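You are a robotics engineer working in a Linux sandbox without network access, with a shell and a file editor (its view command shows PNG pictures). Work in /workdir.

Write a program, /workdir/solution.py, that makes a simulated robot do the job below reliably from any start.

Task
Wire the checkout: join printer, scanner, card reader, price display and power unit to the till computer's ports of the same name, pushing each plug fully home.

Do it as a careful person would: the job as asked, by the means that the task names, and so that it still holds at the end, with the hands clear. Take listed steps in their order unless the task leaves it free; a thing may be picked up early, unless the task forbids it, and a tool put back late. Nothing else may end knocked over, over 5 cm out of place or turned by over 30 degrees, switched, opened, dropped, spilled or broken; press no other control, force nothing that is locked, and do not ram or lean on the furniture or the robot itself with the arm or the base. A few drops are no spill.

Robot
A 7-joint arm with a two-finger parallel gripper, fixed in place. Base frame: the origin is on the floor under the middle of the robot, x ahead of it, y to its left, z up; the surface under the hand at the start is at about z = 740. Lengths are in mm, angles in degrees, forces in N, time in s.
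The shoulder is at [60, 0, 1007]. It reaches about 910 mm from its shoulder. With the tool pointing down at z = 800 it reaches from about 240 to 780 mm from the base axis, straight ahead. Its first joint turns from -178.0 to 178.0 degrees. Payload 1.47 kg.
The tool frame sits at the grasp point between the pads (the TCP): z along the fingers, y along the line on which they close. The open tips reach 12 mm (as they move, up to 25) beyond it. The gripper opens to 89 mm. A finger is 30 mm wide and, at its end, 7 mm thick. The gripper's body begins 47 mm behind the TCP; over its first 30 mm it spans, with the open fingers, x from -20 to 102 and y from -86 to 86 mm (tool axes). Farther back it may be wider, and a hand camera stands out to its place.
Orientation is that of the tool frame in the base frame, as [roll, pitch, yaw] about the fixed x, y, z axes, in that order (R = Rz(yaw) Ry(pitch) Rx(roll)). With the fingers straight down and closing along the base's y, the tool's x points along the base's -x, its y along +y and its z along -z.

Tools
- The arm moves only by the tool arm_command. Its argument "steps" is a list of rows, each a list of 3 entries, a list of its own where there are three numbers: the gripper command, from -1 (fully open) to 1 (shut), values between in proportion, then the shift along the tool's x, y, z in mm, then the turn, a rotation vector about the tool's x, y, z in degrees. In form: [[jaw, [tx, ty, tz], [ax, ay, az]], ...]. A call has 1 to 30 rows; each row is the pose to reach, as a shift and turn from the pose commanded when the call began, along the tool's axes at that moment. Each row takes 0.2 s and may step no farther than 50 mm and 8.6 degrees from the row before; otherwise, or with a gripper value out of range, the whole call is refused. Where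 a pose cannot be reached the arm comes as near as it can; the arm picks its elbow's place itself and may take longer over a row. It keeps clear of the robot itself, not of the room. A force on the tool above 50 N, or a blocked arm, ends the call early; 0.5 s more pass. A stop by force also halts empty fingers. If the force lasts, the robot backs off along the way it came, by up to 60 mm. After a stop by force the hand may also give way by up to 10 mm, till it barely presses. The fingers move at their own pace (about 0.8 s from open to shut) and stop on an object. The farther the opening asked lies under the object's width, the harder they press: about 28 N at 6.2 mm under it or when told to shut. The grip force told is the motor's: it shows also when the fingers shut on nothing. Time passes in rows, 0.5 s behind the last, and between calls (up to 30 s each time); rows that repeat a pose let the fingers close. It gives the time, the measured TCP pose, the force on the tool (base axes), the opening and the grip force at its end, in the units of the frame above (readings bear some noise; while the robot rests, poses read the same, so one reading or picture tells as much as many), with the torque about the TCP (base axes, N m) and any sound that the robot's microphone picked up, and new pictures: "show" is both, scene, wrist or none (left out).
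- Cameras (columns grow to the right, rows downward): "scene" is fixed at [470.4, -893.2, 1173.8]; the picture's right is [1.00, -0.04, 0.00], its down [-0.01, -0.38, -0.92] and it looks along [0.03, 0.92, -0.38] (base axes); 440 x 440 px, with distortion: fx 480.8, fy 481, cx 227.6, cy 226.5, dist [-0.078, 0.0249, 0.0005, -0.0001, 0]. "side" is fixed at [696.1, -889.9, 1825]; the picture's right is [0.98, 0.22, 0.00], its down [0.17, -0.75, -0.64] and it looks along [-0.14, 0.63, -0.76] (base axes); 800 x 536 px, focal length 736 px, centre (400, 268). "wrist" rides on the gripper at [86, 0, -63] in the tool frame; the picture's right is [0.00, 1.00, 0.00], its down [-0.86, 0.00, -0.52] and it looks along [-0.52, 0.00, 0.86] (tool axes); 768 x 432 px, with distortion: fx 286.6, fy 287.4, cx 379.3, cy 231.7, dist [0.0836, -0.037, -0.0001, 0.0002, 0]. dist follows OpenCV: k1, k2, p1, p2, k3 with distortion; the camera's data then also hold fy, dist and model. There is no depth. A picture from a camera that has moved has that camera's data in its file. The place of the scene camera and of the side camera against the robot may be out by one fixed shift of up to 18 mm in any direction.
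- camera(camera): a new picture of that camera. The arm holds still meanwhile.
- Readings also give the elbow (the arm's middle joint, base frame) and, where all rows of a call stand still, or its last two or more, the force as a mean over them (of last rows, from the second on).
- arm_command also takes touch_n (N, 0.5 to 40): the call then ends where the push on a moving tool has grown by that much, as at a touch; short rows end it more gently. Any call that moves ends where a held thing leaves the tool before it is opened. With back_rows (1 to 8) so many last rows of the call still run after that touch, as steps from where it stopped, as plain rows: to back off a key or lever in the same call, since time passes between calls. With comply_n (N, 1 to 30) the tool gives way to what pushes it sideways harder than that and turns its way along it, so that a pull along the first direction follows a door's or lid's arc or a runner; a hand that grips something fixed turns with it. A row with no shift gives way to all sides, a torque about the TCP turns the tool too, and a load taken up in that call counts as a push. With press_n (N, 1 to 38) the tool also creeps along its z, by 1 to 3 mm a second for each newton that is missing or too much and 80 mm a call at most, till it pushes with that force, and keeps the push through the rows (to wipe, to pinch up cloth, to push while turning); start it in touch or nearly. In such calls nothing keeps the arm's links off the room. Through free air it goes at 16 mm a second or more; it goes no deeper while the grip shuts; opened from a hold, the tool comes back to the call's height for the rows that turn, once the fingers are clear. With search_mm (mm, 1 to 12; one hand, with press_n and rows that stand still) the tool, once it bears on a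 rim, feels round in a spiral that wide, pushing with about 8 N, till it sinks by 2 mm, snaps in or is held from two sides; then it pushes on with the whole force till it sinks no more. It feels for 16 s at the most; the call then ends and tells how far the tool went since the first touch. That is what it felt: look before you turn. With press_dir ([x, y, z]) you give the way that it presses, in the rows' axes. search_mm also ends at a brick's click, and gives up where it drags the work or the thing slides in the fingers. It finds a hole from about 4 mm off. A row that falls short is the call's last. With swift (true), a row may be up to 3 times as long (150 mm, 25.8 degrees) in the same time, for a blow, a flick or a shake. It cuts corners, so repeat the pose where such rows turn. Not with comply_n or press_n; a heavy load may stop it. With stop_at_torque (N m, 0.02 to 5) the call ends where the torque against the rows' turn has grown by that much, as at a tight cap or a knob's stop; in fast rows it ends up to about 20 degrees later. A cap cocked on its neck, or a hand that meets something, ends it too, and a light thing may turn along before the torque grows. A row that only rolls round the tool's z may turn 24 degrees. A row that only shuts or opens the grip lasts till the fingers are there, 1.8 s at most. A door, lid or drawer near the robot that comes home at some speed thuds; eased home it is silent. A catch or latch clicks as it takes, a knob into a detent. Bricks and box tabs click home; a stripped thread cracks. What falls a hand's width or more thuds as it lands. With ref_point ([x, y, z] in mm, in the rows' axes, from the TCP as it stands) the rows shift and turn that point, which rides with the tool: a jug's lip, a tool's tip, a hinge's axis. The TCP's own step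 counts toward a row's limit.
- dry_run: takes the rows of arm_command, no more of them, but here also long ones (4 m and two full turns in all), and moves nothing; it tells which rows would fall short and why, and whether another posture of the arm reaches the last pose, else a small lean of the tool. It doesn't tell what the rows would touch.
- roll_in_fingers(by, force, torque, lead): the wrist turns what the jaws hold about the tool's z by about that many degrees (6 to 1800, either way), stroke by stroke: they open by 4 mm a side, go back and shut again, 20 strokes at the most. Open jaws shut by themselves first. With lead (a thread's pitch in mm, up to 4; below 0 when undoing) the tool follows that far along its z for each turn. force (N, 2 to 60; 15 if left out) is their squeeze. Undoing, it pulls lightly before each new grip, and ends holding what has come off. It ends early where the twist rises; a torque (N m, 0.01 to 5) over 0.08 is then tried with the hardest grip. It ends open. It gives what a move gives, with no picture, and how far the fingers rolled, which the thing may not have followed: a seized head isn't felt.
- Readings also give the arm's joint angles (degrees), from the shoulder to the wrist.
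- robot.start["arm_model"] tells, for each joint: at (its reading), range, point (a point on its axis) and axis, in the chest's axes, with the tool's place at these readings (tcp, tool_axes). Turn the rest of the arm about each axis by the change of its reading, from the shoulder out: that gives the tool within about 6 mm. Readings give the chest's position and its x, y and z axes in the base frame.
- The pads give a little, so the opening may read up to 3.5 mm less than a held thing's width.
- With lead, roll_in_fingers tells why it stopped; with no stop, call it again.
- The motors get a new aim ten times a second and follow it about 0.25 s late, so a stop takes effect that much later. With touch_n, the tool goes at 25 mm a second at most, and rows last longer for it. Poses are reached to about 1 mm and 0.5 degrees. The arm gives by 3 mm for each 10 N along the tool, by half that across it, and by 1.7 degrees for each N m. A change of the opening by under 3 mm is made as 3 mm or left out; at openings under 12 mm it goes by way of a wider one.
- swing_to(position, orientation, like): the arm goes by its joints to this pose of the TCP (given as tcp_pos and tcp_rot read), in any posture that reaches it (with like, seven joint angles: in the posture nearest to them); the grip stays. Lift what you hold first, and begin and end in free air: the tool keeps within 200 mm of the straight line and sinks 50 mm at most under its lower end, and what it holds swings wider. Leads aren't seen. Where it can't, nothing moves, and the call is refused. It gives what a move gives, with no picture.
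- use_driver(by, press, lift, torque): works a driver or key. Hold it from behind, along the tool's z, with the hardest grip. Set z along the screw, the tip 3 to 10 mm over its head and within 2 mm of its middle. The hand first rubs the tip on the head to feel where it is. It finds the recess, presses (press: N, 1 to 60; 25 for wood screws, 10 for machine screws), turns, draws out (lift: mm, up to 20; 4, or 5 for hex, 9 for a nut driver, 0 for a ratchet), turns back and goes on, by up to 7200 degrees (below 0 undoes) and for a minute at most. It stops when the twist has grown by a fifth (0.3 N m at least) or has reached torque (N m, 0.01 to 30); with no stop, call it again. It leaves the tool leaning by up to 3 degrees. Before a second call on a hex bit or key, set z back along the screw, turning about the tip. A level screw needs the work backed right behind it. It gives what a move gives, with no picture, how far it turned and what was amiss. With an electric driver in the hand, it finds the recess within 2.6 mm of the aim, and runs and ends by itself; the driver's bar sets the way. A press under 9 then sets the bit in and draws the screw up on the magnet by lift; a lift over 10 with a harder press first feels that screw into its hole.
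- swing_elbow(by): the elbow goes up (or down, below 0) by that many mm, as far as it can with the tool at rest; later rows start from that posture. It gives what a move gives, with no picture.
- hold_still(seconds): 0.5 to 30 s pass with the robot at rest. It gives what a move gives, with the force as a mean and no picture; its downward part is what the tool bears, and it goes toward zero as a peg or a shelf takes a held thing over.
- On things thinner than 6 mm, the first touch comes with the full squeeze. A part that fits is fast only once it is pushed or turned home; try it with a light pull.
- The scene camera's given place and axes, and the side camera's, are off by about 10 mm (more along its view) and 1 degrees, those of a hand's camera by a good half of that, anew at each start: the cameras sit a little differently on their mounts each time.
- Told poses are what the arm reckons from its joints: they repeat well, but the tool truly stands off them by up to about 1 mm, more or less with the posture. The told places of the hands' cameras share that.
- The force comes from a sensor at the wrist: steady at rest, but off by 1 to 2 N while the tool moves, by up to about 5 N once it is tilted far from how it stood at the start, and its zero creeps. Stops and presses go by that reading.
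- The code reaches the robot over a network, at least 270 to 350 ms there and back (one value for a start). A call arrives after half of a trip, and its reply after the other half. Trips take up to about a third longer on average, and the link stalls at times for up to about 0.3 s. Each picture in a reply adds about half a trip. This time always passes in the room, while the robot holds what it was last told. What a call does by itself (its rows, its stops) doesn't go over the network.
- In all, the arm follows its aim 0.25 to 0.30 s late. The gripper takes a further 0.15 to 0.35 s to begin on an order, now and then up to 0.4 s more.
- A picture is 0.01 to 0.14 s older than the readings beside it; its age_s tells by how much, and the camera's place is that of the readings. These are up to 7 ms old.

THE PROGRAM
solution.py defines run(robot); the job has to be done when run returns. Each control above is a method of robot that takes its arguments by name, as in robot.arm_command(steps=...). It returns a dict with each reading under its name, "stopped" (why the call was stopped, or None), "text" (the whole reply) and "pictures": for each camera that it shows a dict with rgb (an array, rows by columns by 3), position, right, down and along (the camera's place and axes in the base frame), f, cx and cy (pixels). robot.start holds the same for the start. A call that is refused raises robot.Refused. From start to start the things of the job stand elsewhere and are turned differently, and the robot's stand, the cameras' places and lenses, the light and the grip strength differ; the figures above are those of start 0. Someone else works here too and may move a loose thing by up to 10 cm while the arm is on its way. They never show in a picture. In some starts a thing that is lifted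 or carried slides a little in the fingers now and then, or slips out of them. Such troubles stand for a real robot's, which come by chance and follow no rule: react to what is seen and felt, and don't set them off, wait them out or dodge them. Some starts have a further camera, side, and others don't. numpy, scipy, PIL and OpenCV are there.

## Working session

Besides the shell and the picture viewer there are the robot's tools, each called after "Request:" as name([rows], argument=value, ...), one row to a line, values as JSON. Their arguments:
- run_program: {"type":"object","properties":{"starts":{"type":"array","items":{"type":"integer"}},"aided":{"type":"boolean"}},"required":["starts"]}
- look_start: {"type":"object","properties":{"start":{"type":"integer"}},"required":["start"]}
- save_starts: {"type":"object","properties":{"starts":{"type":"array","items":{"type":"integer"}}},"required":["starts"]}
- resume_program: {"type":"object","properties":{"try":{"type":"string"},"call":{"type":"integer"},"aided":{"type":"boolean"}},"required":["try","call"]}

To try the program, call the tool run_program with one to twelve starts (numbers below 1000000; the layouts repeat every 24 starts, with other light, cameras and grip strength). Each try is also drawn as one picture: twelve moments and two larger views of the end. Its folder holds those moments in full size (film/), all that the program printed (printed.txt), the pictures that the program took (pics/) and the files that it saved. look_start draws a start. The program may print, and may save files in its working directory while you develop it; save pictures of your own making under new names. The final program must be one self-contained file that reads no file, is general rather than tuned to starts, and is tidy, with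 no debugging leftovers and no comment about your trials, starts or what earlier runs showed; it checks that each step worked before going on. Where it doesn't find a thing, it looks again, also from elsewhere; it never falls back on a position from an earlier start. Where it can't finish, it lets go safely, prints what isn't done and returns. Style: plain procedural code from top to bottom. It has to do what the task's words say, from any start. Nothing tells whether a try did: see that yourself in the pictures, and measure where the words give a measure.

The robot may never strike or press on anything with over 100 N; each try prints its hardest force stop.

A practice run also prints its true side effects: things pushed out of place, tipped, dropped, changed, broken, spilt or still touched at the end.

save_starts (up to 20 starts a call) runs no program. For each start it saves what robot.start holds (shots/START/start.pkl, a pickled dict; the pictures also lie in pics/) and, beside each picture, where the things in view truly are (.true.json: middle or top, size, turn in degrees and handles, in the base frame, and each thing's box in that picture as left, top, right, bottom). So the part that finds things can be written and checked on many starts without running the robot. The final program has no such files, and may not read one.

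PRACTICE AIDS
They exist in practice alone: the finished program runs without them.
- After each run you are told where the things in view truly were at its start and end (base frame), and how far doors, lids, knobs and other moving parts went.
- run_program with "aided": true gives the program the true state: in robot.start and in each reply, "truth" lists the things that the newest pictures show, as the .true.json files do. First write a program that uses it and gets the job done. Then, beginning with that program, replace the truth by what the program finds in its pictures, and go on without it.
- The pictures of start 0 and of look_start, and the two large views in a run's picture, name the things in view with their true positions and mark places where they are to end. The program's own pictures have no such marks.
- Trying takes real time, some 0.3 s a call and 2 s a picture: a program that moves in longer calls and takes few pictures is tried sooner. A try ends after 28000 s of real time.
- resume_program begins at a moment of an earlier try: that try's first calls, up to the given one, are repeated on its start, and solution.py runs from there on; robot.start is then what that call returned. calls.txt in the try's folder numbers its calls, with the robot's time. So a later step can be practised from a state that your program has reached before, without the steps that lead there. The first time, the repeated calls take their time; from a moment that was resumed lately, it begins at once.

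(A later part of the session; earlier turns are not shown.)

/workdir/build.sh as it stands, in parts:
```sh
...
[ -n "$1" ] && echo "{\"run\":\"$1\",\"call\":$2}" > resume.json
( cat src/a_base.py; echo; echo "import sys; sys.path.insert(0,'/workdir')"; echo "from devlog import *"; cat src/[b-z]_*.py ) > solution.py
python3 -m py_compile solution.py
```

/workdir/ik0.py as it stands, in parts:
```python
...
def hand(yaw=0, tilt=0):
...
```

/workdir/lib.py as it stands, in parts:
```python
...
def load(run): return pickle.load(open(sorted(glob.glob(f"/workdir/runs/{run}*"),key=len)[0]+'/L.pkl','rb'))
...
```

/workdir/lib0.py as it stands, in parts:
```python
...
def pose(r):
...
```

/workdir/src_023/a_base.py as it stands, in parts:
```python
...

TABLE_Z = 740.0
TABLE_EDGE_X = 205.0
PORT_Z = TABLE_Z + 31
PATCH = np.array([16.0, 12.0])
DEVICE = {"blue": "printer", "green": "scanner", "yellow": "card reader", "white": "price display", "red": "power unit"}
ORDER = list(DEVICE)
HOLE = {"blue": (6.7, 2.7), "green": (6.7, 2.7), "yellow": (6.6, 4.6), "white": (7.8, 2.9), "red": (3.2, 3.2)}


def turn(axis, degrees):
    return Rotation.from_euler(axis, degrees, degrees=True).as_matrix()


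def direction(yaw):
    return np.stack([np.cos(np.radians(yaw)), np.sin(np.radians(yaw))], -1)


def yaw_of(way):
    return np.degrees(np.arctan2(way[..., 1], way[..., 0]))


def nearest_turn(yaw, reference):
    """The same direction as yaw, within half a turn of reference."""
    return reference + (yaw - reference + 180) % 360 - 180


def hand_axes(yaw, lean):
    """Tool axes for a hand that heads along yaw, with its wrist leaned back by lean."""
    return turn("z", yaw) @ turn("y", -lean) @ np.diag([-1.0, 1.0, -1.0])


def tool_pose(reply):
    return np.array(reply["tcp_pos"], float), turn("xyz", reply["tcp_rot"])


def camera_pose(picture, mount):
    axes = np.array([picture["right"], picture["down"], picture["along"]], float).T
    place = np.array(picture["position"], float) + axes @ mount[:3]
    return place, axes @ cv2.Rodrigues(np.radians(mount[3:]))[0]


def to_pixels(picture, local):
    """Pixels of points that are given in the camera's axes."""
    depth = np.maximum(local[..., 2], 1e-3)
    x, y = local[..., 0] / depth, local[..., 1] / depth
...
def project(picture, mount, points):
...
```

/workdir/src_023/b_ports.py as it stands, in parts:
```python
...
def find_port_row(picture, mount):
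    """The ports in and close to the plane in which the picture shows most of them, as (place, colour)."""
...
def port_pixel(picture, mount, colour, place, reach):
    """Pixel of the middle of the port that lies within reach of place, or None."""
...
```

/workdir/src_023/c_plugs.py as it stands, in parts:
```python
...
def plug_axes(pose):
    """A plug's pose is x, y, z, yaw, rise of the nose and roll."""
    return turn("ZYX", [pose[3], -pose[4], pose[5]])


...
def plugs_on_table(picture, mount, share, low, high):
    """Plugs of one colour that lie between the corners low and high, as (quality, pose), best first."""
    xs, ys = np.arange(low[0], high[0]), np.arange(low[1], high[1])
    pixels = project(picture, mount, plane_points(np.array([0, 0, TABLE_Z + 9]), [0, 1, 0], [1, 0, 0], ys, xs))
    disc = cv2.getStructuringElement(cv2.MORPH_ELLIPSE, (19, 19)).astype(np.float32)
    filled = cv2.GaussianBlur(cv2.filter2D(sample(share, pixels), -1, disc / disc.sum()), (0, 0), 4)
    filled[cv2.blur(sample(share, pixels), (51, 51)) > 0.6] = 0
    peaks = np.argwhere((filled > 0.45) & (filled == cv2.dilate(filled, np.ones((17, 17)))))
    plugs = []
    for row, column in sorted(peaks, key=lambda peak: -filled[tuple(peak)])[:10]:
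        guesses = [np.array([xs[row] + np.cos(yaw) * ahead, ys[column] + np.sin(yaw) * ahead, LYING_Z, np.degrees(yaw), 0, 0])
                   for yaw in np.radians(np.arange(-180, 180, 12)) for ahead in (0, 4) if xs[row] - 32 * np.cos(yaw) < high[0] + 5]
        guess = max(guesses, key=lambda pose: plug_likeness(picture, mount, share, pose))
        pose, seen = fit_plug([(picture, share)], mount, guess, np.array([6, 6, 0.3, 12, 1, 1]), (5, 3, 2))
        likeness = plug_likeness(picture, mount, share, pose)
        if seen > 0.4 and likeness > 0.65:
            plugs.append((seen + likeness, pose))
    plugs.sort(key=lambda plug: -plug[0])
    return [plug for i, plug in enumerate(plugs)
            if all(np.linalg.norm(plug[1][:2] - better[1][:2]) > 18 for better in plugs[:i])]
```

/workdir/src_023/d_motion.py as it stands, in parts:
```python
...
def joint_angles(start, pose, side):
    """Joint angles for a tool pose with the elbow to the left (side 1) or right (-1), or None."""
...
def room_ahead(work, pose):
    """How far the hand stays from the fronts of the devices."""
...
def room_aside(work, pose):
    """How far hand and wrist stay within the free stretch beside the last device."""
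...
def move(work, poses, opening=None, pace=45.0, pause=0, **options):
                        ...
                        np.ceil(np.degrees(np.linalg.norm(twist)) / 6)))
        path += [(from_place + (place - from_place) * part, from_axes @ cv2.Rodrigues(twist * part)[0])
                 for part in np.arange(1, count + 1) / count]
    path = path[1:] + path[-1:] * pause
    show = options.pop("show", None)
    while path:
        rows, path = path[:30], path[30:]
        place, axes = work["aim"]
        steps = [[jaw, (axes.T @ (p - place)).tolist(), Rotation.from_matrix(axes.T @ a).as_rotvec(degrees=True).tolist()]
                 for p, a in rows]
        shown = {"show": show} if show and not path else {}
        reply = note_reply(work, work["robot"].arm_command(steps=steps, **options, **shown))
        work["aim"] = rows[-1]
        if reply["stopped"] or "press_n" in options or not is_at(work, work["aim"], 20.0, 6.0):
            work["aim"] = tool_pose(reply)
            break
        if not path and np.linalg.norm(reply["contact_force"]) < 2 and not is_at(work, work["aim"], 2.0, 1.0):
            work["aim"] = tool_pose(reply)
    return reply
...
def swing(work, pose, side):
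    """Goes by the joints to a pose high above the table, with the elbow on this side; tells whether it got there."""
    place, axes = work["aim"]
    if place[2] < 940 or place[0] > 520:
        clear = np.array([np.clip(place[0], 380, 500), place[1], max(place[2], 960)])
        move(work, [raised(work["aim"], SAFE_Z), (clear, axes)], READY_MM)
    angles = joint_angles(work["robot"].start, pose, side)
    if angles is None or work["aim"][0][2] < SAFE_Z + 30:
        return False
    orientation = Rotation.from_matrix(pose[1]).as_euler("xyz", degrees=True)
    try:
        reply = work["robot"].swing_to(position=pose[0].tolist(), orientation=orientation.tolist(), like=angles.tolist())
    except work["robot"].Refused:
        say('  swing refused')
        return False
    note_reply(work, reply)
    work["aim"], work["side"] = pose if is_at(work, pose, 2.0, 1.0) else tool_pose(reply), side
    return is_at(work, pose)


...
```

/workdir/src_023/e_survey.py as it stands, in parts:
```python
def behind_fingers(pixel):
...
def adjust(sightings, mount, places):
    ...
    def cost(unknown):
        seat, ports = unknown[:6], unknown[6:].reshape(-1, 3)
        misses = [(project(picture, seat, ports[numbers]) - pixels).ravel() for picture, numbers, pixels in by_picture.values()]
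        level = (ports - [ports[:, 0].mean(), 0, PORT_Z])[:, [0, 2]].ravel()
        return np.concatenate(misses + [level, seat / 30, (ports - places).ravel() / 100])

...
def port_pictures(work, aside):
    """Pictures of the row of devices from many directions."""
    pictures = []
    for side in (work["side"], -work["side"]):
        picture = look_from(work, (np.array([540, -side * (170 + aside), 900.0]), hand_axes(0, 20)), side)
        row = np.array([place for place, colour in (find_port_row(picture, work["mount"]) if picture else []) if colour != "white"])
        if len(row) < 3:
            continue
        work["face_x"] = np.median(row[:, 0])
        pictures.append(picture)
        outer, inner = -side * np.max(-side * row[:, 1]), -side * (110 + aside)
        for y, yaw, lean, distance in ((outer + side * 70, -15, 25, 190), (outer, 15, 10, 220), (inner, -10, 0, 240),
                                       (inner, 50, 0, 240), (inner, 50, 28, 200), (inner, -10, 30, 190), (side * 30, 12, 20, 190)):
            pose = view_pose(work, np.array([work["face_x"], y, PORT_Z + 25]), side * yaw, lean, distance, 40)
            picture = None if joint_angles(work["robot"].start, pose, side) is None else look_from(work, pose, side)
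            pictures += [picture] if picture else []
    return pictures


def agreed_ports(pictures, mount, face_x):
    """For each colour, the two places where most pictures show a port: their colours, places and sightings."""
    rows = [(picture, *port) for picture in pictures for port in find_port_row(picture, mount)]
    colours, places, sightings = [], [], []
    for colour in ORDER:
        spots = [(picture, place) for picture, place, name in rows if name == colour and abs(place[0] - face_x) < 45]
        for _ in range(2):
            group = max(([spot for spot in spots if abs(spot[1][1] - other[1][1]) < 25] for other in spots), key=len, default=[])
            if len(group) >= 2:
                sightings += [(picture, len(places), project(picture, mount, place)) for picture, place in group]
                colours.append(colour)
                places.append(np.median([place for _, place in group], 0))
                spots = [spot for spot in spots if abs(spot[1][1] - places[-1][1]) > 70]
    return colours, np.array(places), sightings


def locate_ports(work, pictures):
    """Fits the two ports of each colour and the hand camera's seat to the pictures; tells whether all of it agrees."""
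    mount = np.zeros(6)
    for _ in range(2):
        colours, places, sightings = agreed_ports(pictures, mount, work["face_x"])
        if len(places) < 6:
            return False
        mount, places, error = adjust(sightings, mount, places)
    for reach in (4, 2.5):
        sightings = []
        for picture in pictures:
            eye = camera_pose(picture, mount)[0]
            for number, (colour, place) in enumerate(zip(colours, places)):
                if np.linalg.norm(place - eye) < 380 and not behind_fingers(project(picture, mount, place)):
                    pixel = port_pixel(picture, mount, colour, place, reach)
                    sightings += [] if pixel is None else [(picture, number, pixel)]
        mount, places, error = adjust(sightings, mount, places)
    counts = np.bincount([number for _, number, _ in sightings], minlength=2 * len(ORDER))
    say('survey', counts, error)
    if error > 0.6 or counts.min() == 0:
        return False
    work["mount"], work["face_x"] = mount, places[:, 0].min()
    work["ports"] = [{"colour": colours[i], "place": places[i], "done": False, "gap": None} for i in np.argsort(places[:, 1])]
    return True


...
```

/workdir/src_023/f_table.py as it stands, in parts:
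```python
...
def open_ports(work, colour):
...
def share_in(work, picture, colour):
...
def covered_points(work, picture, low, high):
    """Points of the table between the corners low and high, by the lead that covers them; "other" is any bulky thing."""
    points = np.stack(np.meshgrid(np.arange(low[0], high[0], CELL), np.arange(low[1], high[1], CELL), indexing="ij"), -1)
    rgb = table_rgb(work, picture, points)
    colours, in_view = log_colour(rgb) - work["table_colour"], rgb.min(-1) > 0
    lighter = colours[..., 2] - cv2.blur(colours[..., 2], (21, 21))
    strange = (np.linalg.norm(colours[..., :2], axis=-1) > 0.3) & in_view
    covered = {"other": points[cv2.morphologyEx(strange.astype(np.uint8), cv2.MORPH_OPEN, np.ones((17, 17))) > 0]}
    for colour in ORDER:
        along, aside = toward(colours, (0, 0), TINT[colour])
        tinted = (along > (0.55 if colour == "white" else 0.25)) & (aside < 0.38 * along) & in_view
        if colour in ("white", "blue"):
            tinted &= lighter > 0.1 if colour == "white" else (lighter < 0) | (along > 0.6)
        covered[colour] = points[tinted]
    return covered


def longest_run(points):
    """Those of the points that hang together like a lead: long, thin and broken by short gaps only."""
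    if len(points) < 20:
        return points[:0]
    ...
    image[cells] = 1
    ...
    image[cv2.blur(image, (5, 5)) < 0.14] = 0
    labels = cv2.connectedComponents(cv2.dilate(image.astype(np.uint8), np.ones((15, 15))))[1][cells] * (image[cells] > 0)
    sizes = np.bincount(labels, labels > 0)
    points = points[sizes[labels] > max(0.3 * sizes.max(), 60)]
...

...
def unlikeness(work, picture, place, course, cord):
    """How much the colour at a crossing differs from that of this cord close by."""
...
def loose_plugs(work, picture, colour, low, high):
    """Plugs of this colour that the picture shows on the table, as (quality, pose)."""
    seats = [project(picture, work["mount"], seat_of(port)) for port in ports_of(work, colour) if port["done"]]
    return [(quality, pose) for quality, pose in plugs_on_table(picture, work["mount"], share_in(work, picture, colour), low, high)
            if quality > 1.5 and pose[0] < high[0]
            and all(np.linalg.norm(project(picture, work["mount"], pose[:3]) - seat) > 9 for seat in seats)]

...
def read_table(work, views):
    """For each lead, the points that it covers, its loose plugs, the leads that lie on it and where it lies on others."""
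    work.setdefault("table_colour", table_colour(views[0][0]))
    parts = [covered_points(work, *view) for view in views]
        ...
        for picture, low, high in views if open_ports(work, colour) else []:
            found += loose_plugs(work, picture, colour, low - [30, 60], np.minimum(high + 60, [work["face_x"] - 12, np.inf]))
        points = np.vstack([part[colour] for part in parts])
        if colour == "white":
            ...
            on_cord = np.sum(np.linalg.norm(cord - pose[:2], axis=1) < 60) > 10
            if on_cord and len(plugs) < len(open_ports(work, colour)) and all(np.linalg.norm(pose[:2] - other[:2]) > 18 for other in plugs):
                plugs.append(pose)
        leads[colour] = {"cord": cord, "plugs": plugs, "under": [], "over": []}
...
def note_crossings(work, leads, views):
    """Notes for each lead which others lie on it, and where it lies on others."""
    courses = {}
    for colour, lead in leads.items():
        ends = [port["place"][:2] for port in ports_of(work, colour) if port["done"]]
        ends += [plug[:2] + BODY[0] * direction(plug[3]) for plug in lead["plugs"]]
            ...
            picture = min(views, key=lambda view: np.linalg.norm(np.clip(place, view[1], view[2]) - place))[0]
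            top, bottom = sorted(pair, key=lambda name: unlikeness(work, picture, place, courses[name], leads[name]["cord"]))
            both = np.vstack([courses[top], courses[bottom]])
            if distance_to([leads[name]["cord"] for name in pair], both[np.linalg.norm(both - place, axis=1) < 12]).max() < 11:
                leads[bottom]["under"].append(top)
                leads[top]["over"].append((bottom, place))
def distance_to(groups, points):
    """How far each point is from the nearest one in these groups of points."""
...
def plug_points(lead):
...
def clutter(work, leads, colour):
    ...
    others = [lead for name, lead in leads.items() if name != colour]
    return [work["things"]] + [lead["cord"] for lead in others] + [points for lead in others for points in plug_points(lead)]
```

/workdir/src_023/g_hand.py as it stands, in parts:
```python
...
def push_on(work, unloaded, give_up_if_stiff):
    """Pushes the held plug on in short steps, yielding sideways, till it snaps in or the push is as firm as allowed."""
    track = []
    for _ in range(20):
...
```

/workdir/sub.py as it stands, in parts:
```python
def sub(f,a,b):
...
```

```bash
cd /workdir && grep -v -e '^  push' -e '^  fits' runs/024_start65/log.txt | sed -n '/step 7 /,/step 10 /p' | cut -c1-200; echo; grep -v -e '^  push' -e '^  fits' runs/024_start71/log.txt | grep -e survey -e ^ports -e '  hold' -e '  in ' | cut -c1-170; python3 maps.py 0.5 4 024_start64:7,8,9,10,11,12,13,14
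```

```text
== step 7 call 119 g:(389,-222,21)(416,-305,34) y:(375,33,42)(450,-37,53) w:(667,-365,-18)(638,-457,-21) r:(381,119,-15)(418,184,-37) 
plan green [389.1 -222.2 746.5 21.1] 156.07 True (15, 0, 1)
  hover [389.6 -221.8 746.4 19.6 0.8 -0] 1.00 1.4
  hold [-3.2 -0 24.5] 14.15 [-4 1.1 25.3] 6.77 [667.2 123.2 802.4 7.2] [666 122 802 0 5]
  #127 [627.3, 156.1, 771.7] F [0.7, 0.5, 0.9] w 18.90 stopped in row 4: the force on the tool changed by as much as was asked; the commanded pose now lies on the row's line, as far along as the tool 
== step 8 call 136 g:(468,-195,-105)(639,156,3) y:(375,33,41)(450,-37,53) w:(667,-365,-17)(637,-457,-20) r:(381,118,-15)(418,183,-37) g/b
plan green [467.5 -194.8 746.5 -105.3] 12.00 True (15, 0, -1)
  hover [467.3 -195.6 746.2 -104 0.8 -0.1] 1.00 1.4
  hold [-2.6 -0 24.5] 14.17 [-3.1 0.8 25.2] 11.05 [666.5 46.8 802.6 3.1] [665 46 803 0 1]
  in [3.9 0 0.8] [-7.4, 0.5, 1.3]
  #148 [690.0, 11.3, 794.6] F [-8.6, 0.3, 1.1] w 18.90 heard: snap
  gap green 0.07 0.54 0.9383769 -2.00 1.0
== step 9 call 159 g:(639,154,10) y:(375,33,41)(450,-37,52) w:(667,-365,-17)(638,-457,-21) r:(417,184,-36)(381,119,-15) g/b
plan green [638.9 154 746.5 10.3] 156.07 True (15, 0, -1)
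  hover [639.2 154.8 746.8 12.1 -0.7 0.3] 1.00 1.4
  hold [-2.7 0 24.5] 16.00 [-3.1 1 24.2] 14.74 [667 122.8 803.7 1.1] [665 122 804 0 -2]
  in [3.8 -0.4 -0.3] [-8.3, -0.5, 2.1]
  #171 [688.7, 155.4, 793.5] F [-10.0, 0.4, 0.7] w 18.90 heard: snap
  gap green -1.06 0.51 0.8971092 -2.00 1.0
== step 10 call 182 y:(375,33,41)(450,-37,52) w:(667,-365,-18)(637,-457,-21) r:(381,118,-15)(417,184,-36) g/b

survey [6 3 4 6 4 7 8 6 8 6] 0.43
ports 19 [-7.4 -2 1.3 -0.2 0.1 -0.3] [712 29.8 771.2] [-320 -224 -124 -27 19 65 111 157 255 385]
  hold [-3.2 0 24.2] 14.39 [-5.1 -0.4 24.7] 13.89 [668.3 191.5 802.8 0.5] [663 192 803 0 -1]
  in [2.4 -0.1 0.5] [-2.9, -1.1, -1.1]
  hold [-3 -0 23.7] 13.95 [-4.8 -0.2 24.7] 13.60 [669.9 350.3 804.4 0.2] [664 351 805 1 -1]
  in [5 -1.3 1.4] [-7.1, -2.1, 0.9]
  hold [-1.8 -0 27] 19.71 [-3.1 -0.3 28.8] 18.83 [668.5 220.9 802.9 0.9] [666 221 806 0 0]
  in [7.4 -0.6 -0.3] [-0.9, -2.2, 0.4]
  hold [-3.5 -0 24.9] 14.75 [-5 -0.2 25.4] 12.55 [667.2 145.4 802.9 2] [662 146 803 0 0]
  in [2.5 -0.6 0.2] [-2.8, -2.1, -0.3]
  hold [-2.2 0 23.9] 14.20 [-2.5 -0.4 24.7] 14.52 [667.1 -90.8 801.3 -0.3] [666 -90 801 0 -1]
  in [2.7 1.1 -0.6] [-5.3, -2.6, 2.0]
  hold [-3.4 0 24.1] 15.33 [-3.6 -0.6 25.1] 14.90 [666.7 30.4 801.7 0.3] [667 30 803 0 1]
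  in [3.8 -0.4 2.4] [-5.5, -1.2, -2.6]
  hold [-2.4 0 25.6] 16.22 [-4.1 -0.5 27.7] 13.86 [667.9 -15 801.7 2.4] [665 -16 804 0 2]
  in [6.4 0.5 0.3] [-0.4, -1.6, 0.2]
  hold [-3 0 24.7] 14.92 [-4.4 -0.4 25.4] 12.36 [667 -189.6 802.1 2.7] [662 -189 802 0 0]
  in [4.1 0.1 0.8] [-6.6, -1.5, 0.5]
  hold [-3.3 0 24.5] 14.68 [-4.2 -0.3 24.5] 13.11 [666 -60.9 802.9 1.5] [664 -62 805 0 0]
  in [3.8 -0.5 2.6] [-5.9, -0.2, -1.8]
  hold [-2.9 0 25.7] 15.83 [-5.5 -0.4 27] 14.43 [668.7 -286.5 800.4 1.3] [666 -287 803 0 1]
  in [3.9 0.9 1.6] [-3.7, -1.3, -2.0]
```

View /workdir/tmp/a.png

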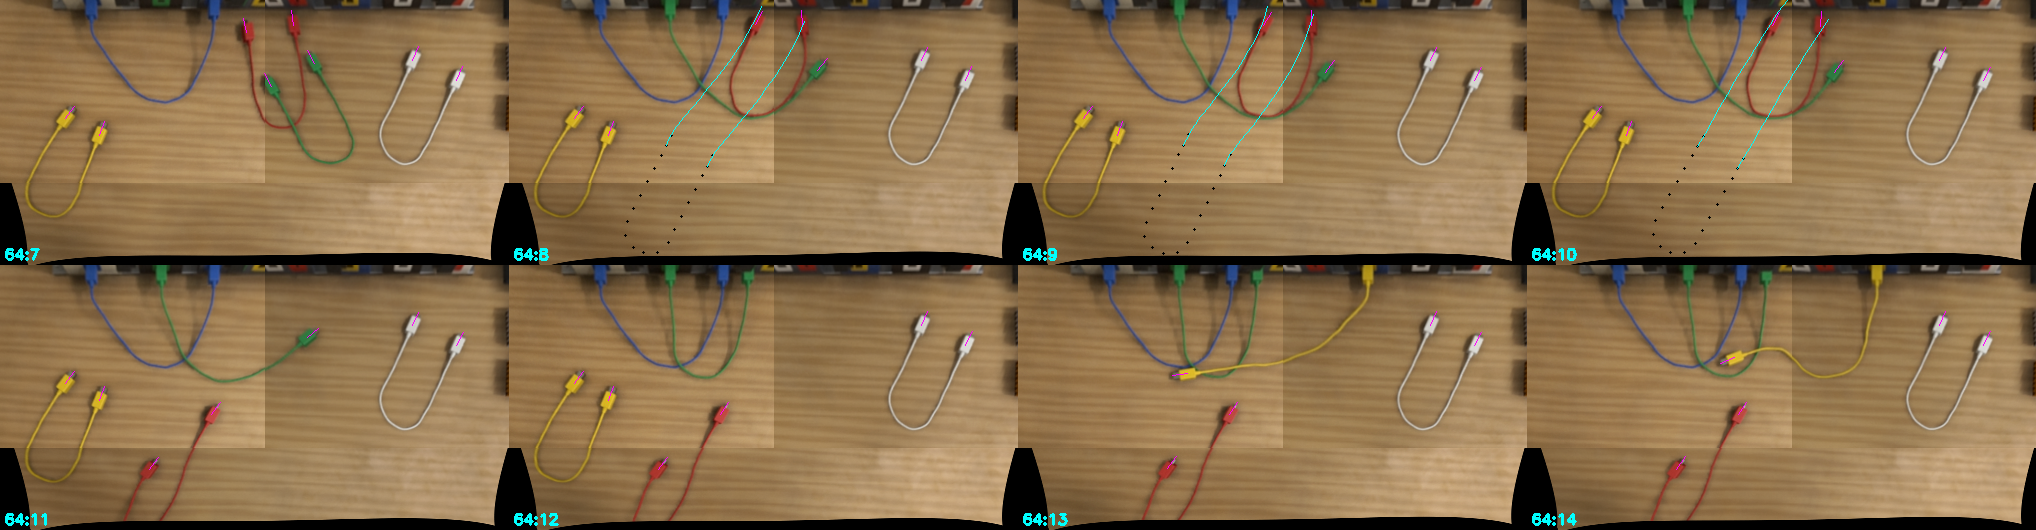

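```bash
cd /workdir && cat lib.py | head -40; cat t_err.py | head -40; grep -h ^survey runs/02[0-4]_*/log.txt | awk '{print $NF}' | sort -n | tr '\n' ' '
```

```text
import glob,pickle,cv2,numpy as np
def say(*a): pass
def truth(*a): return ''
def note_plan(*a): pass
for f in sorted(glob.glob('/workdir/src/[a-z]_*.py')): exec(open(f).read())
def load(run): return pickle.load(open(sorted(glob.glob(f"/workdir/runs/{run}*"),key=len)[0]+'/L.pkl','rb'))
def true_plug(r,near):
    T=[t for t in r.get('truth',[]) if t['name'].endswith(' plug')]
    if not T: return None,None
    t=min(T,key=lambda t:np.linalg.norm(near[:3]-t['centre'])); return t['name'].split()[0],np.r_[t['centre'],(t['yaw']+270)%360-180,t['tilt']-90]
def tile(ims,cols,name='/workdir/tmp/a.png'):
    while len(ims)%cols: ims.append(ims[0]*0)
    cv2.imwrite(name,np.vstack([np.hstack(ims[i:i+cols]) for i in range(0,len(ims),cols)]))
import sys,re,glob,numpy as np
num=lambda s:[float(x) for x in re.findall(r'-?\d+\.?\d*',s)]
for d in sorted(sum([glob.glob(f'runs/{a}*') for a in sys.argv[1:]],[])):
    T=open(d+'/log.txt').read(); E=[]; F=[]
    for blk in T.split('== step')[1:]:
        if '  in ' not in blk: continue
        col=re.search(r'plan (\w+)',blk).group(1); h=num(re.search(r'  hold (.*)',blk).group(1)); ps=[num(m) for m in re.findall(r'  push (.*)',blk)]
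        if len(h)>12: E.append([h[8+k]-h[12+k] for k in range(3)]+[h[11]-h[16]])
        F.append(col[0]+'%.0f'%max([-p[3] for p in ps]+[0])+'S'*('first touch' in blk)+'!'*('snap' not in blk))
    print(d[5:],np.round(np.median(E,0),1) if E else '',np.round(np.std(E,0),1) if E else '',' '.join(F))
0.09 0.10 0.10 0.11 0.12 0.12 0.13 0.14 0.14 0.14 0.14 0.15 0.15 0.15 0.16 0.16 0.16 0.18 0.18 0.18 0.19 0.20 0.20 0.21 0.21 0.22 0.24 0.25 0.25 0.25 0.27 0.28 0.42 0.43 
```

```bash
cd /workdir && python3 t_err.py 022_ 023_ 024_ | cut -c1-130; grep -H ^survey runs/02[0-4]_*/log.txt | awk '$NF>0.26' ; cat > t_sv.py <<'E'
from lib import *
import sys
L,W,S,_=load(sys.argv[1])
n=S[0][0]; W=S[0][1]
pics=[r['pictures']['wrist'] for _,_,r in L[:n] if r.get('pictures')]
for pic in pics:
    eye=camera_pose(pic,W['mount'])[0]; out=[]
    for p in W['ports']:
        if np.linalg.norm(p['place']-eye)<380 and not behind_fingers(project(pic,W['mount'],p['place'])):
            px=port_pixel(pic,W['mount'],p['colour'],p['place'],2.5)
            if px is not None: out.append('%s(%.1f,%.1f)'%(p['colour'][0],*(px-project(pic,W['mount'],p['place']))))
    print(pic.get('age_s'),np.round(eye),' '.join(out))
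print(pics[0]['f'],pics[0]['dist'],pics[0]['rgb'].shape)
cv2.imwrite('tmp/a.png',np.vstack([np.hstack([p['rgb'][...,::-1] for p in pics[k:k+2]]) for k in (0,4)]))
E
python3 t_sv.py 024_start71
```

```text
022_start48 [ 2.7 -1.  -0.2  0.8] [1.5 0.3 0.6 1.1] b19S b16 g14 g13 y16 y15 w18 w20 r15 r14
022_start49 [ 1.8 -0.6 -0.2  1.5] [1.4 0.7 0.5 0.7] b16 b17 g16 g20 y16 y19 w17 w15 r14 r14
022_start50 [ 3.2  0.4 -0.9  1.3] [1.2 0.5 0.6 0.8] b17 b14 g16 g16 y15 y20 w20 w18 r14 r16
022_start51 [ 3.2  0.7 -0.2  0.6] [1.3 0.2 0.4 1. ] b15 b14 g16 g18 y19 y16 w16 w17 r15 r15
022_start52 [ 2.9 -0.7 -0.4  1. ] [1.6 0.6 0.6 1. ] b22S b14 g14 g16 y16 y18 w16 w15 r15 r15
022_start53 [ 1.9  0.9 -0.7  0.8] [1.1 0.5 1.  1. ] b19S b16 g18 g15 y15 y14 w16 w14 r14 r15
022_start54 [ 3.1  0.2 -0.8  1.6] [1.  0.4 0.5 1. ] b17 b16 g12 g34S! g16 y14 y17 w14 w19 r16
022_start55 [ 2.9 -0.4 -0.1  0.4] [1.3 0.3 0.6 1. ] b15 b14 g16 g15 y15 y15 w14 w15 r15 r14
023_start54 [ 3.6  0.  -0.2  1.2] [1.2 0.4 0.7 0.9] b16 b16 g16 g14 y17 y22 w18 w16 r14 r15
023_start56 [ 2.1  1.  -0.1  0.8] [1.4 0.5 0.4 1.2] b15 b16 g16 g14 y15 y16 w16 w16 r15 r14
023_start57 [ 2.4 -0.2 -0.4  0.7] [1.6 0.2 1.  1.4] b17 b14 g17 g16 y15 y19 w18 w14 r15 r16
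023_start58 [ 2.7 -0.1 -0.8  0.8] [1.7 0.4 0.5 1.4] b16 b14 g15 g14 y16 y17 w16 w17 r15 r16
023_start59 [ 3.6  1.4 -0.8  1.2] [1.4 0.2 0.5 1. ] b16 b16 g15 g15 y18 y16 w17 w19 r16 r14
023_start60 [ 3.5  0.5 -0.3  1.7] [1.1 0.2 0.7 0.8] b14 b16 g16 g15 y18 y20 w14S w16 r14 r16
023_start78 [ 2.2 -1.2  0.3  0.9] [1.4 0.6 0.3 0.9] b14 b14 g14 g16 y16 y16 w18 w17 r15 r14
023_start85 [ 2.3 -0.3  0.1  1. ] [1.4 0.3 0.5 0.8] b15 b16 g15 g17 y14 y16 w15 w17 r13 r16
024_start62 [ 4.1 -0.6 -0.7  1.5] [1.4 0.3 0.4 0.9] b16 b15 g17 g13 y15 y15 w15 w18 r13 r13
024_start63 [ 2.9 -0.6 -0.4  1.2] [1.3 0.2 0.5 0.8] b16 b17 g18 g17 y15 y16 w16 w15 r15 r15
024_start64 [ 2.3 -0.5 -0.3  1.8] [1.3 0.3 0.5 0.7] b15 b16 g15 g14 y20 y22 w16 w16 r16 r15
024_start65 [ 1.9  0.9 -0.3  1. ] [1.4 0.3 0.6 1.1] b16 b15 g14 g16 y16 y15 w16 w18 r15 r14
024_start66 [ 2.4  0.5 -0.7  0.8] [1.6 0.3 0.8 1.3] b18 b14 g16 g16 y20 y17 w21 w21 r15 r16
024_start67 [ 2.9  0.2 -0.1  0.8] [1.2 0.2 0.5 0.9] b13 b16 g14 g15 y15 y14 w15 w15 r14 r13
024_start68 [ 3.1  0.1 -0.8  1.2] [1.5 0.3 0.7 0.8] b16 b14 g16 g16 y17 y15 w14 w16 r15 r16
024_start69 [ 2.6  0.4 -0.6  2. ] [1.1 0.2 0.3 0.7] b18 b16 g13 g20 y15 y24 w15 w17 r16 r16
024_start70 [ 3.8 -0.1 -0.9  1.6] [1.5 0.5 0.5 0.9] b16 b15 g15 g12 y26 y14 w17 w16 r14 r24
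024_start71 [ 2.8 -0.3 -0.9  1. ] [1.9 0.7 1.2 0.9] b18 b19S g19S g13 y15 y16 w19S w20S r14 r13
runs/022_start52/log.txt:survey [10  6  8  7  7  6  7  4  6  1] 0.42
runs/022_start54/log.txt:survey [9 7 7 8 8 6 5 5 5 1] 0.27
runs/023_start78/log.txt:survey [10  7  7  8  8  6  6  5  5  1] 0.28
runs/024_start71/log.txt:survey [6 3 4 6 4 7 8 6 8 6] 0.43
0.034 [436. 162. 928.] r(-0.0,1.0) w(0.0,0.9)
0.02 [542. 278. 895.] b(0.3,0.1) g(0.0,-0.5) b(-0.3,-0.6)
0.04 [551. 435. 955.] b(-1.1,-0.2)
0.035 [543.  75. 995.] y(-0.3,-0.4) r(-0.4,0.2) w(-0.1,0.7) g(-0.1,1.7)
0.032 [547. 254. 995.] g(0.0,0.2) b(0.3,0.1)
0.024 [563. 265. 892.] g(0.1,0.0) b(-0.1,0.8) g(0.2,0.1)
0.021 [537.  72. 881.] r(0.2,2.7) w(-0.3,2.8) y(-0.6,3.8) g(-0.8,3.7) g(-0.7,3.6) b(-0.2,3.1)
0.047 [540.  -2. 908.] w(-0.7,1.4) y(-0.7,2.5) r(-0.5,3.2) w(-0.4,3.6)
0.031 [ 436. -177.  929.] r(-0.4,0.4) r(-0.3,-0.4) w(-0.1,-0.2)
0.026 [ 539. -205.  895.] r(-0.0,-0.0) w(-0.3,-0.8) y(-0.3,-0.2)
0.027 [ 555. -363.  955.] r(-0.3,0.3) w(-0.5,0.2) y(0.0,0.9)
0.043 [541. -90. 995.] r(-0.2,-1.2) r(-0.0,-0.9) w(-0.2,-0.8) y(-0.1,-0.1) g(0.1,-0.2) b(0.0,-0.1)
0.04 [ 560. -264.  996.] r(0.2,-0.1) w(0.2,-0.5)
0.022 [ 574. -273.  892.] w(0.3,0.4) y(-0.2,0.3)
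0.02 [536. -86. 880.] r(1.7,-0.4) w(1.6,-1.2) y(0.9,-0.8) r(0.2,-1.2) w(0.2,-1.0) y(0.0,0.0)
0.045 [543. -12. 909.] y(3.1,-0.9) r(1.9,-1.5) w(1.2,-1.3) y(0.6,-0.7) g(0.4,-0.9) b(0.2,-0.8) g(0.5,-1.6)
286.6 [ 0.0836 -0.037  -0.0001  0.0002  0.    ] (432, 768, 3)
```

View /workdir/tmp/a.png

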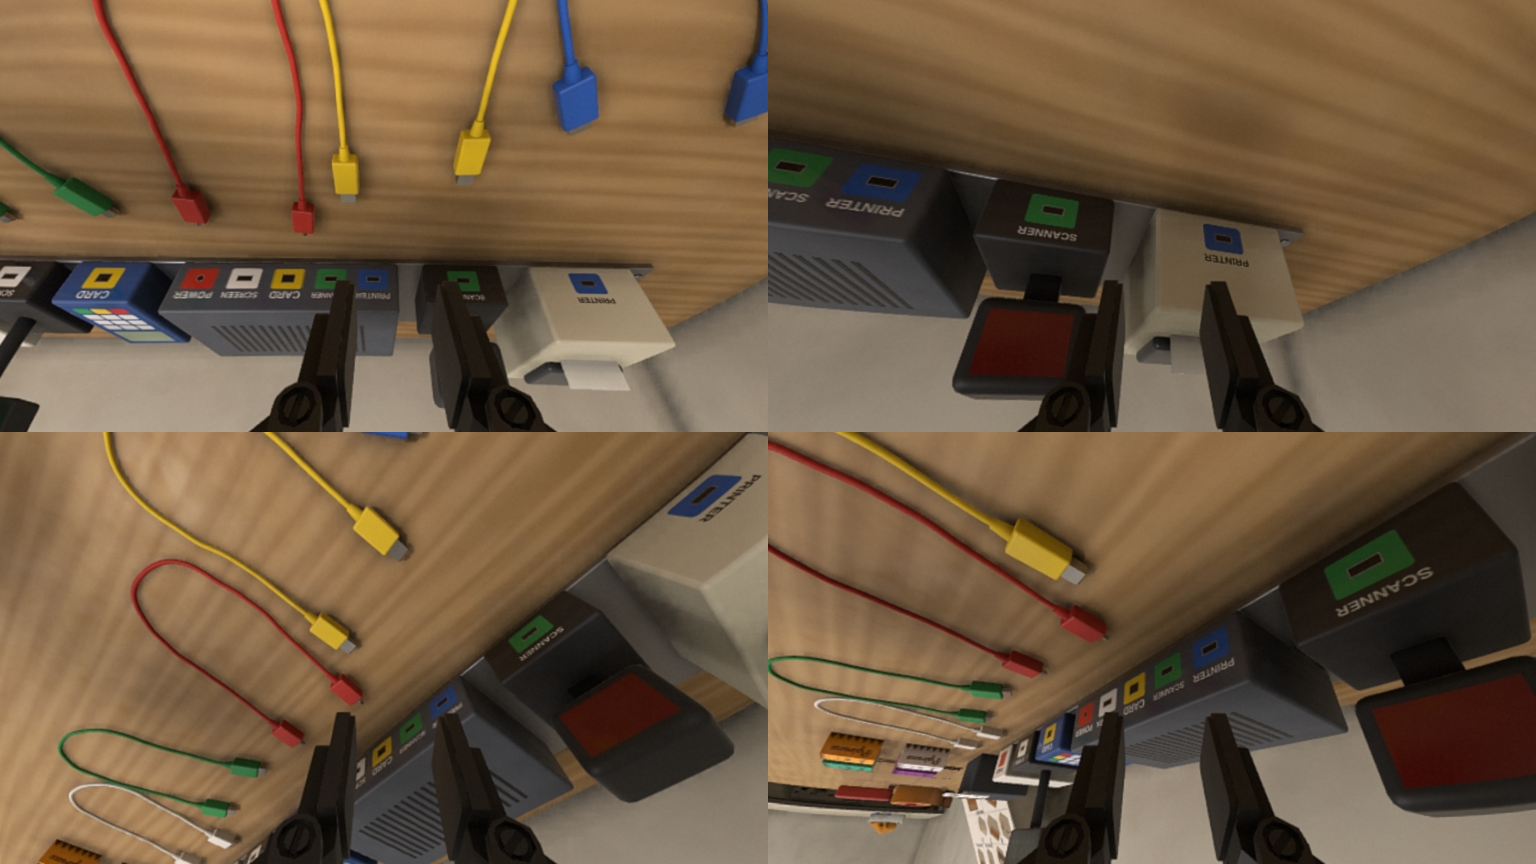

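```bash
cd /workdir && python3 - <<'E'
from sub import sub
sub('h_cords.py','''    for side in (work["side"], -work["side"]):
        yaws = path[:, 3] + (90 * side - (path[:, 3].min() + path[:, 3].max()) / 2 + 90) // 180 * 180
        poses = [(row[:3], hand_axes(yaw, 0)) for row, yaw in zip(path, yaws)]
        if (all(room_ahead(work, pose) > 10 and room_aside(work, pose) > 0 for pose in poses)
                and all(-30 < side * yaw < 210 for yaw in yaws)
                and all(joint_angles(work["robot"].start, pose, side) is not None for pose in poses[::-3] + poses[:1])):
            return poses, side
    return None
''','''    wrist = path[:, 3] - yaw_of(path)
    for side in (work["side"], -work["side"]):
        flip = (100 * side - (wrist.min() + wrist.max()) / 2 + 90) // 180 * 180
        poses = [(row[:3], hand_axes(row[3] + flip, 0)) for row in path]
        if (all(room_ahead(work, pose) > 10 and room_aside(work, pose) > 0 for pose in poses)
                and np.all(np.abs(side * (wrist + flip) - 100) < 114)
                and np.all(np.abs(side * (path[:, 3] + flip) - 90) < 155)
                and all(joint_angles(work["robot"].start, pose, side) is not None for pose in poses[::-3] + poses[:1])):
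            return poses, side
    return None
''')
sub('e_survey.py','error > 0.6 or','error > 1.0 or')
E
awk 'length>120 && $0 !~ /^ *say\(/ {print FILENAME":"FNR": "length}' src/*.py | tr '\n' ' '
```

```text
src/c_plugs.py:139: 126 src/c_plugs.py:140: 131 src/d_motion.py:12: 122 src/d_motion.py:102: 122 src/d_motion.py:148: 121 src/e_survey.py:16: 128 src/e_survey.py:29: 132 src/e_survey.py:36: 131 src/e_survey.py:50: 129 src/e_survey.py:81: 126 src/f_table.py:30: 121 src/f_table.py:31: 121 src/f_table.py:55: 122 src/f_table.py:103: 131 src/f_table.py:126: 122 src/f_table.py:133: 125 src/f_table.py:140: 140 src/f_table.py:160: 125 src/f_table.py:162: 127 src/f_table.py:179: 125 src/g_hand.py:158: 121 src/g_hand.py:190: 122 src/h_cords.py:74: 129 src/h_cords.py:92: 126 src/h_cords.py:103: 132 src/h_cords.py:109: 127 src/h_cords.py:112: 130 src/h_cords.py:123: 127 src/h_cords.py:147: 132 src/h_cords.py:153: 134 src/i_job.py:50: 124 src/i_job.py:56: 148 src/i_job.py:63: 129 src/i_job.py:82: 126 src/i_job.py:91: 122 src/i_job.py:143: 123 src/i_job.py:154: 121 src/i_job.py:159: 121 
```

```bash
cd /workdir && cp -r src src_024 && python3 - <<'E'
from sub import sub
def head(f,text):
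    s=open('src/'+f).read().lstrip('\n')
    open('src/'+f,'w').write(text+s)
head('a_base.py','''"""Wires the checkout: five leads, each from its device to the till's port of the same name and colour.

The hand camera first finds the ten ports and, on them, its own seat on the hand. Then, step by step, it looks
at the table, moves aside any lead that is in the way, takes a plug by its sides, measures how it sits in the
fingers and pushes it in till it snaps. A last close look checks that every plug is home.

Lengths are in mm and angles in degrees, in the base frame. A tool pose is (place, axes); a plug's pose is
x, y, z, yaw, rise of the nose and roll. All that is known about the job is kept in the dict "work".
"""
''')
sub('a_base.py','''TABLE_Z = 740.0
TABLE_EDGE_X = 205.0
PORT_Z = TABLE_Z + 31
PATCH = np.array([16.0, 12.0])
DEVICE = {"blue": "printer", "green": "scanner", "yellow": "card reader", "white": "price display", "red": "power unit"}
ORDER = list(DEVICE)
HOLE = {"blue": (6.7, 2.7), "green": (6.7, 2.7), "yellow": (6.6, 4.6), "white": (7.8, 2.9), "red": (3.2, 3.2)}


def turn(''','''DEVICE = {"blue": "printer", "green": "scanner", "yellow": "card reader", "white": "price display", "red": "power unit"}
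ORDER = list(DEVICE)

# The counter and the ports: half sizes of a port's coloured patch and of its hole.
TABLE_Z = 740.0
TABLE_EDGE_X = 205.0
FREE_BESIDE = 230.0
PORT_Z = TABLE_Z + 31
PATCH = (16.0, 12.0)
HOLE = {"blue": (6.7, 2.7), "green": (6.7, 2.7), "yellow": (6.6, 4.6), "white": (7.8, 2.9), "red": (3.2, 3.2)}

# The leads: half sizes of a plug's body, length of its metal nose, and colour against the table's, as log ratios.
BODY = np.array([15.8, 9.5, 6.4])
ROUNDING = 1.5
LYING_Z = TABLE_Z + 6.5
NOSE = {"blue": 9.0, "green": 9.0, "yellow": 13.0, "white": 9.0, "red": 10.0}
TINT = {"blue": (-0.74, 0.98), "green": (-1.1, -0.23), "yellow": (-0.04, -1.2), "white": (-0.2, 0.34),
        "red": (0.96, 0.21)}
CORD_MM = 395.0
LEAD_REACH = 212.0
LEAD_SHAPE = np.array([(x, side * y) for side in (-1, 1) for x, y in (
    (0, 12), (14, 36), (40, 46), (70, 46), (100, 46), (130, 46), (160, 46), (190, 46), (212, 46), (235, 46))])

# The robot: outer points of hand and wrist in the tool's axes, and joint angles with the elbow out to the left.
OPEN_MM = 89.0
FINGER_TIP = 24.8
FINGER_HALF = 15.0
HAND = np.array([(x, side * y, z) for side in (-1, 1) for x, y, z in (
    (-15, 25, 25), (15, 25, 25), (-15, 30, 8), (-15, 38, -15), (-16, 54, -42), (16, 54, -42), (-22, 62, -77),
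    (22, 62, -77), (-42, 30, -120), (105, 22, -60))])
WRIST = np.array([(x, side * y, z) for side in (-1, 1) for x, y, z in (
    (-80, 35, -120), (-60, 60, -340), (60, 60, -340))])
ELBOW_ASIDE = np.array([60.0, 72.0, -77.0, 97.0, 82.0, 63.0, 140.0])

# The way of working. A lead that is raised by LIFT at its bend trails its plugs by TRAIL.
READY_MM = 32.0
SAFE_Z = 850.0
CELL = 2.0
LIFT = 150.0
TRAIL = np.sqrt(LEAD_REACH ** 2 - LIFT ** 2)
FIRM_N = 33.0
SNAG_N = 14.0
HOME_GAP = 3.2
MOST_DRAGS = 4
MOST_STEPS = 50


# ---- Geometry and cameras


def turn(''')
import re
def strip_consts(f,title):
    s=open('src/'+f).read()
    s=s[s.index('def '):]
    open('src/'+f,'w').write('\n\n# ---- '+title+'\n\n\n'+s)
strip_consts('b_ports.py','Ports in a picture')
strip_consts('c_plugs.py','Plugs in a picture')
strip_consts('d_motion.py','Moving the arm')
strip_consts('e_survey.py','Finding the ports')
strip_consts('f_table.py','Reading the table')
strip_consts('g_hand.py','Handling a plug')
strip_consts('h_cords.py','Handling a cord')
strip_consts('i_job.py','The job')

sub('a_base.py','''def camera_pose(picture, mount):
''','''def camera_pose(picture, mount):
    """The camera's place and axes; mount is the shift and turn by which it sits off its told place."""
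''')
sub('c_plugs.py','''    """A plug's pose is x, y, z, yaw, rise of the nose and roll."""
''','')
sub('c_plugs.py','''        guesses = [np.array([xs[row] + np.cos(yaw) * ahead, ys[column] + np.sin(yaw) * ahead, LYING_Z, np.degrees(yaw), 0, 0])
                   for yaw in np.radians(np.arange(-180, 180, 12)) for ahead in (0, 4) if xs[row] - 32 * np.cos(yaw) < high[0] + 5]
''','''        guesses = [np.r_[[xs[row], ys[column]] + ahead * direction(yaw), LYING_Z, yaw, 0, 0]
                   for yaw in range(-180, 180, 12) for ahead in (0, 4)
                   if xs[row] - 32 * direction(yaw)[0] < high[0] + 5]
''')
sub('d_motion.py','''        steps = [[jaw, (axes.T @ (p - place)).tolist(), Rotation.from_matrix(axes.T @ a).as_rotvec(degrees=True).tolist()]
                 for p, a in rows]
''','''        steps = [[jaw, (axes.T @ (to_place - place)).tolist(),
                  Rotation.from_matrix(axes.T @ to_axes).as_rotvec(degrees=True).tolist()]
                 for to_place, to_axes in rows]
''')
sub('d_motion.py','''    orientation = Rotation.from_matrix(pose[1]).as_euler("xyz", degrees=True)
    try:
        reply = work["robot"].swing_to(position=pose[0].tolist(), orientation=orientation.tolist(), like=angles.tolist())
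''','''    orientation = Rotation.from_matrix(pose[1]).as_euler("xyz", degrees=True).tolist()
    try:
        reply = work["robot"].swing_to(position=pose[0].tolist(), orientation=orientation, like=angles.tolist())
''')
sub('e_survey.py','''        misses = [(project(picture, seat, ports[numbers]) - pixels).ravel() for picture, numbers, pixels in by_picture.values()]
''','''        misses = [(project(picture, seat, ports[numbers]) - pixels).ravel()
                  for picture, numbers, pixels in by_picture.values()]
''')
sub('e_survey.py','''        row = np.array([place for place, colour in (find_port_row(picture, work["mount"]) if picture else []) if colour != "white"])
''','''        ports = find_port_row(picture, work["mount"]) if picture else []
        row = np.array([place for place, colour in ports if colour != "white"])
''')
sub('e_survey.py','''        for y, yaw, lean, distance in ((outer + side * 70, -15, 25, 190), (outer, 15, 10, 220), (inner, -10, 0, 240),
                                       (inner, 50, 0, 240), (inner, 50, 28, 200), (inner, -10, 30, 190), (side * 30, 12, 20, 190)):
''','''        for y, yaw, lean, distance in ((outer + side * 70, -15, 25, 190), (outer, 15, 10, 220), (inner, -10, 0, 240),
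                                       (inner, 50, 0, 240), (inner, 50, 28, 200), (inner, -10, 30, 190),
                                       (side * 30, 12, 20, 190)):
''')
sub('e_survey.py','''            group = max(([spot for spot in spots if abs(spot[1][1] - other[1][1]) < 25] for other in spots), key=len, default=[])
''','''            groups = [[spot for spot in spots if abs(spot[1][1] - place[1]) < 25] for _, place in spots]
            group = max(groups, key=len, default=[])
''')
sub('e_survey.py','''    work["ports"] = [{"colour": colours[i], "place": places[i], "done": False, "gap": None} for i in np.argsort(places[:, 1])]
''','''    work["ports"] = [{"colour": colours[i], "place": places[i], "done": False, "gap": None}
                     for i in np.argsort(places[:, 1])]
''')
sub('f_table.py','''    """Points of the table between the corners low and high, by the lead that covers them; "other" is any bulky thing."""
    points = np.stack(np.meshgrid(np.arange(low[0], high[0], CELL), np.arange(low[1], high[1], CELL), indexing="ij"), -1)
''','''    """Points of the table between the corners low and high, by the lead or the "other" thing that covers them."""
    xs, ys = np.arange(low[0], high[0], CELL), np.arange(low[1], high[1], CELL)
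    points = np.stack(np.meshgrid(xs, ys, indexing="ij"), -1)
''')
sub('f_table.py','''    labels = cv2.connectedComponents(cv2.dilate(image.astype(np.uint8), np.ones((15, 15))))[1][cells] * (image[cells] > 0)
''','''    joined = cv2.dilate(image.astype(np.uint8), np.ones((15, 15)))
    labels = cv2.connectedComponents(joined)[1][cells] * (image[cells] > 0)
''')
sub('f_table.py','''    return [(quality, pose) for quality, pose in plugs_on_table(picture, work["mount"], share_in(work, picture, colour), low, high)
            if quality > 1.5 and pose[0] < high[0]
''','''    plugs = plugs_on_table(picture, work["mount"], share_in(work, picture, colour), low, high)
    return [(quality, pose) for quality, pose in plugs if quality > 1.5 and pose[0] < high[0]
''')
sub('f_table.py','''    """For each lead, the points that it covers, its loose plugs, the leads that lie on it and where it lies on others."""
''','''    """For each lead: the points that it covers, its loose plugs and its crossings with the others."""
''')
sub('f_table.py','''            found += loose_plugs(work, picture, colour, low - [30, 60], np.minimum(high + 60, [work["face_x"] - 12, np.inf]))
''','''            beyond = np.minimum(high + 60, [work["face_x"] - 12, np.inf])
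            found += loose_plugs(work, picture, colour, low - [30, 60], beyond)
''')
sub('f_table.py','''            if on_cord and len(plugs) < len(open_ports(work, colour)) and all(np.linalg.norm(pose[:2] - other[:2]) > 18 for other in plugs):
''','''            is_new = all(np.linalg.norm(pose[:2] - other[:2]) > 18 for other in plugs)
            if on_cord and is_new and len(plugs) < len(open_ports(work, colour)):
''')
sub('f_table.py','''            top, bottom = sorted(pair, key=lambda name: unlikeness(work, picture, place, courses[name], leads[name]["cord"]))
            both = np.vstack([courses[top], courses[bottom]])
            if distance_to([leads[name]["cord"] for name in pair], both[np.linalg.norm(both - place, axis=1) < 12]).max() < 11:
''','''            top, bottom = sorted(pair, key=lambda name: unlikeness(work, picture, place, courses[name], cords[name]))
            both = np.vstack([courses[top], courses[bottom]])
            close = both[np.linalg.norm(both - place, axis=1) < 12]
            if distance_to([cords[top], cords[bottom]], close).max() < 11:
''')
sub('f_table.py','''    courses = {}
    for colour, lead in leads.items():
''','''    cords, courses = {colour: lead["cord"] for colour, lead in leads.items()}, {}
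    for colour, lead in leads.items():
''')
sub('f_table.py','''    return [work["things"]] + [lead["cord"] for lead in others] + [points for lead in others for points in plug_points(lead)]
''','''    plugs = [points for lead in others for points in plug_points(lead)]
    return [work["things"]] + [lead["cord"] for lead in others] + plugs
''')
sub('g_hand.py','''    """Pushes the held plug on in short steps, yielding sideways, till it snaps in or the push is as firm as allowed."""
''','''    """Pushes the held plug on in short steps, yielding sideways, till it snaps in or the push is at its limit."""
''') if False else None
E
awk 'length>120 && $0 !~ /^ *say\(/ {print FILENAME":"FNR": "$0}' src/[a-g]*.py
```

```text
src/g_hand.py:156:         if "snap" in work["heard"] or not is_holding(work) or stiff or -force[0] > FIRM_N or room_ahead(work, pose) < -3:
src/g_hand.py:188:     rear = np.array([[[x - out - BODY[0], y, -BODY[2]] for out in outs for y in (-7.5, -6.5, 6.5, 7.5)] for x in (1, -4)])
```

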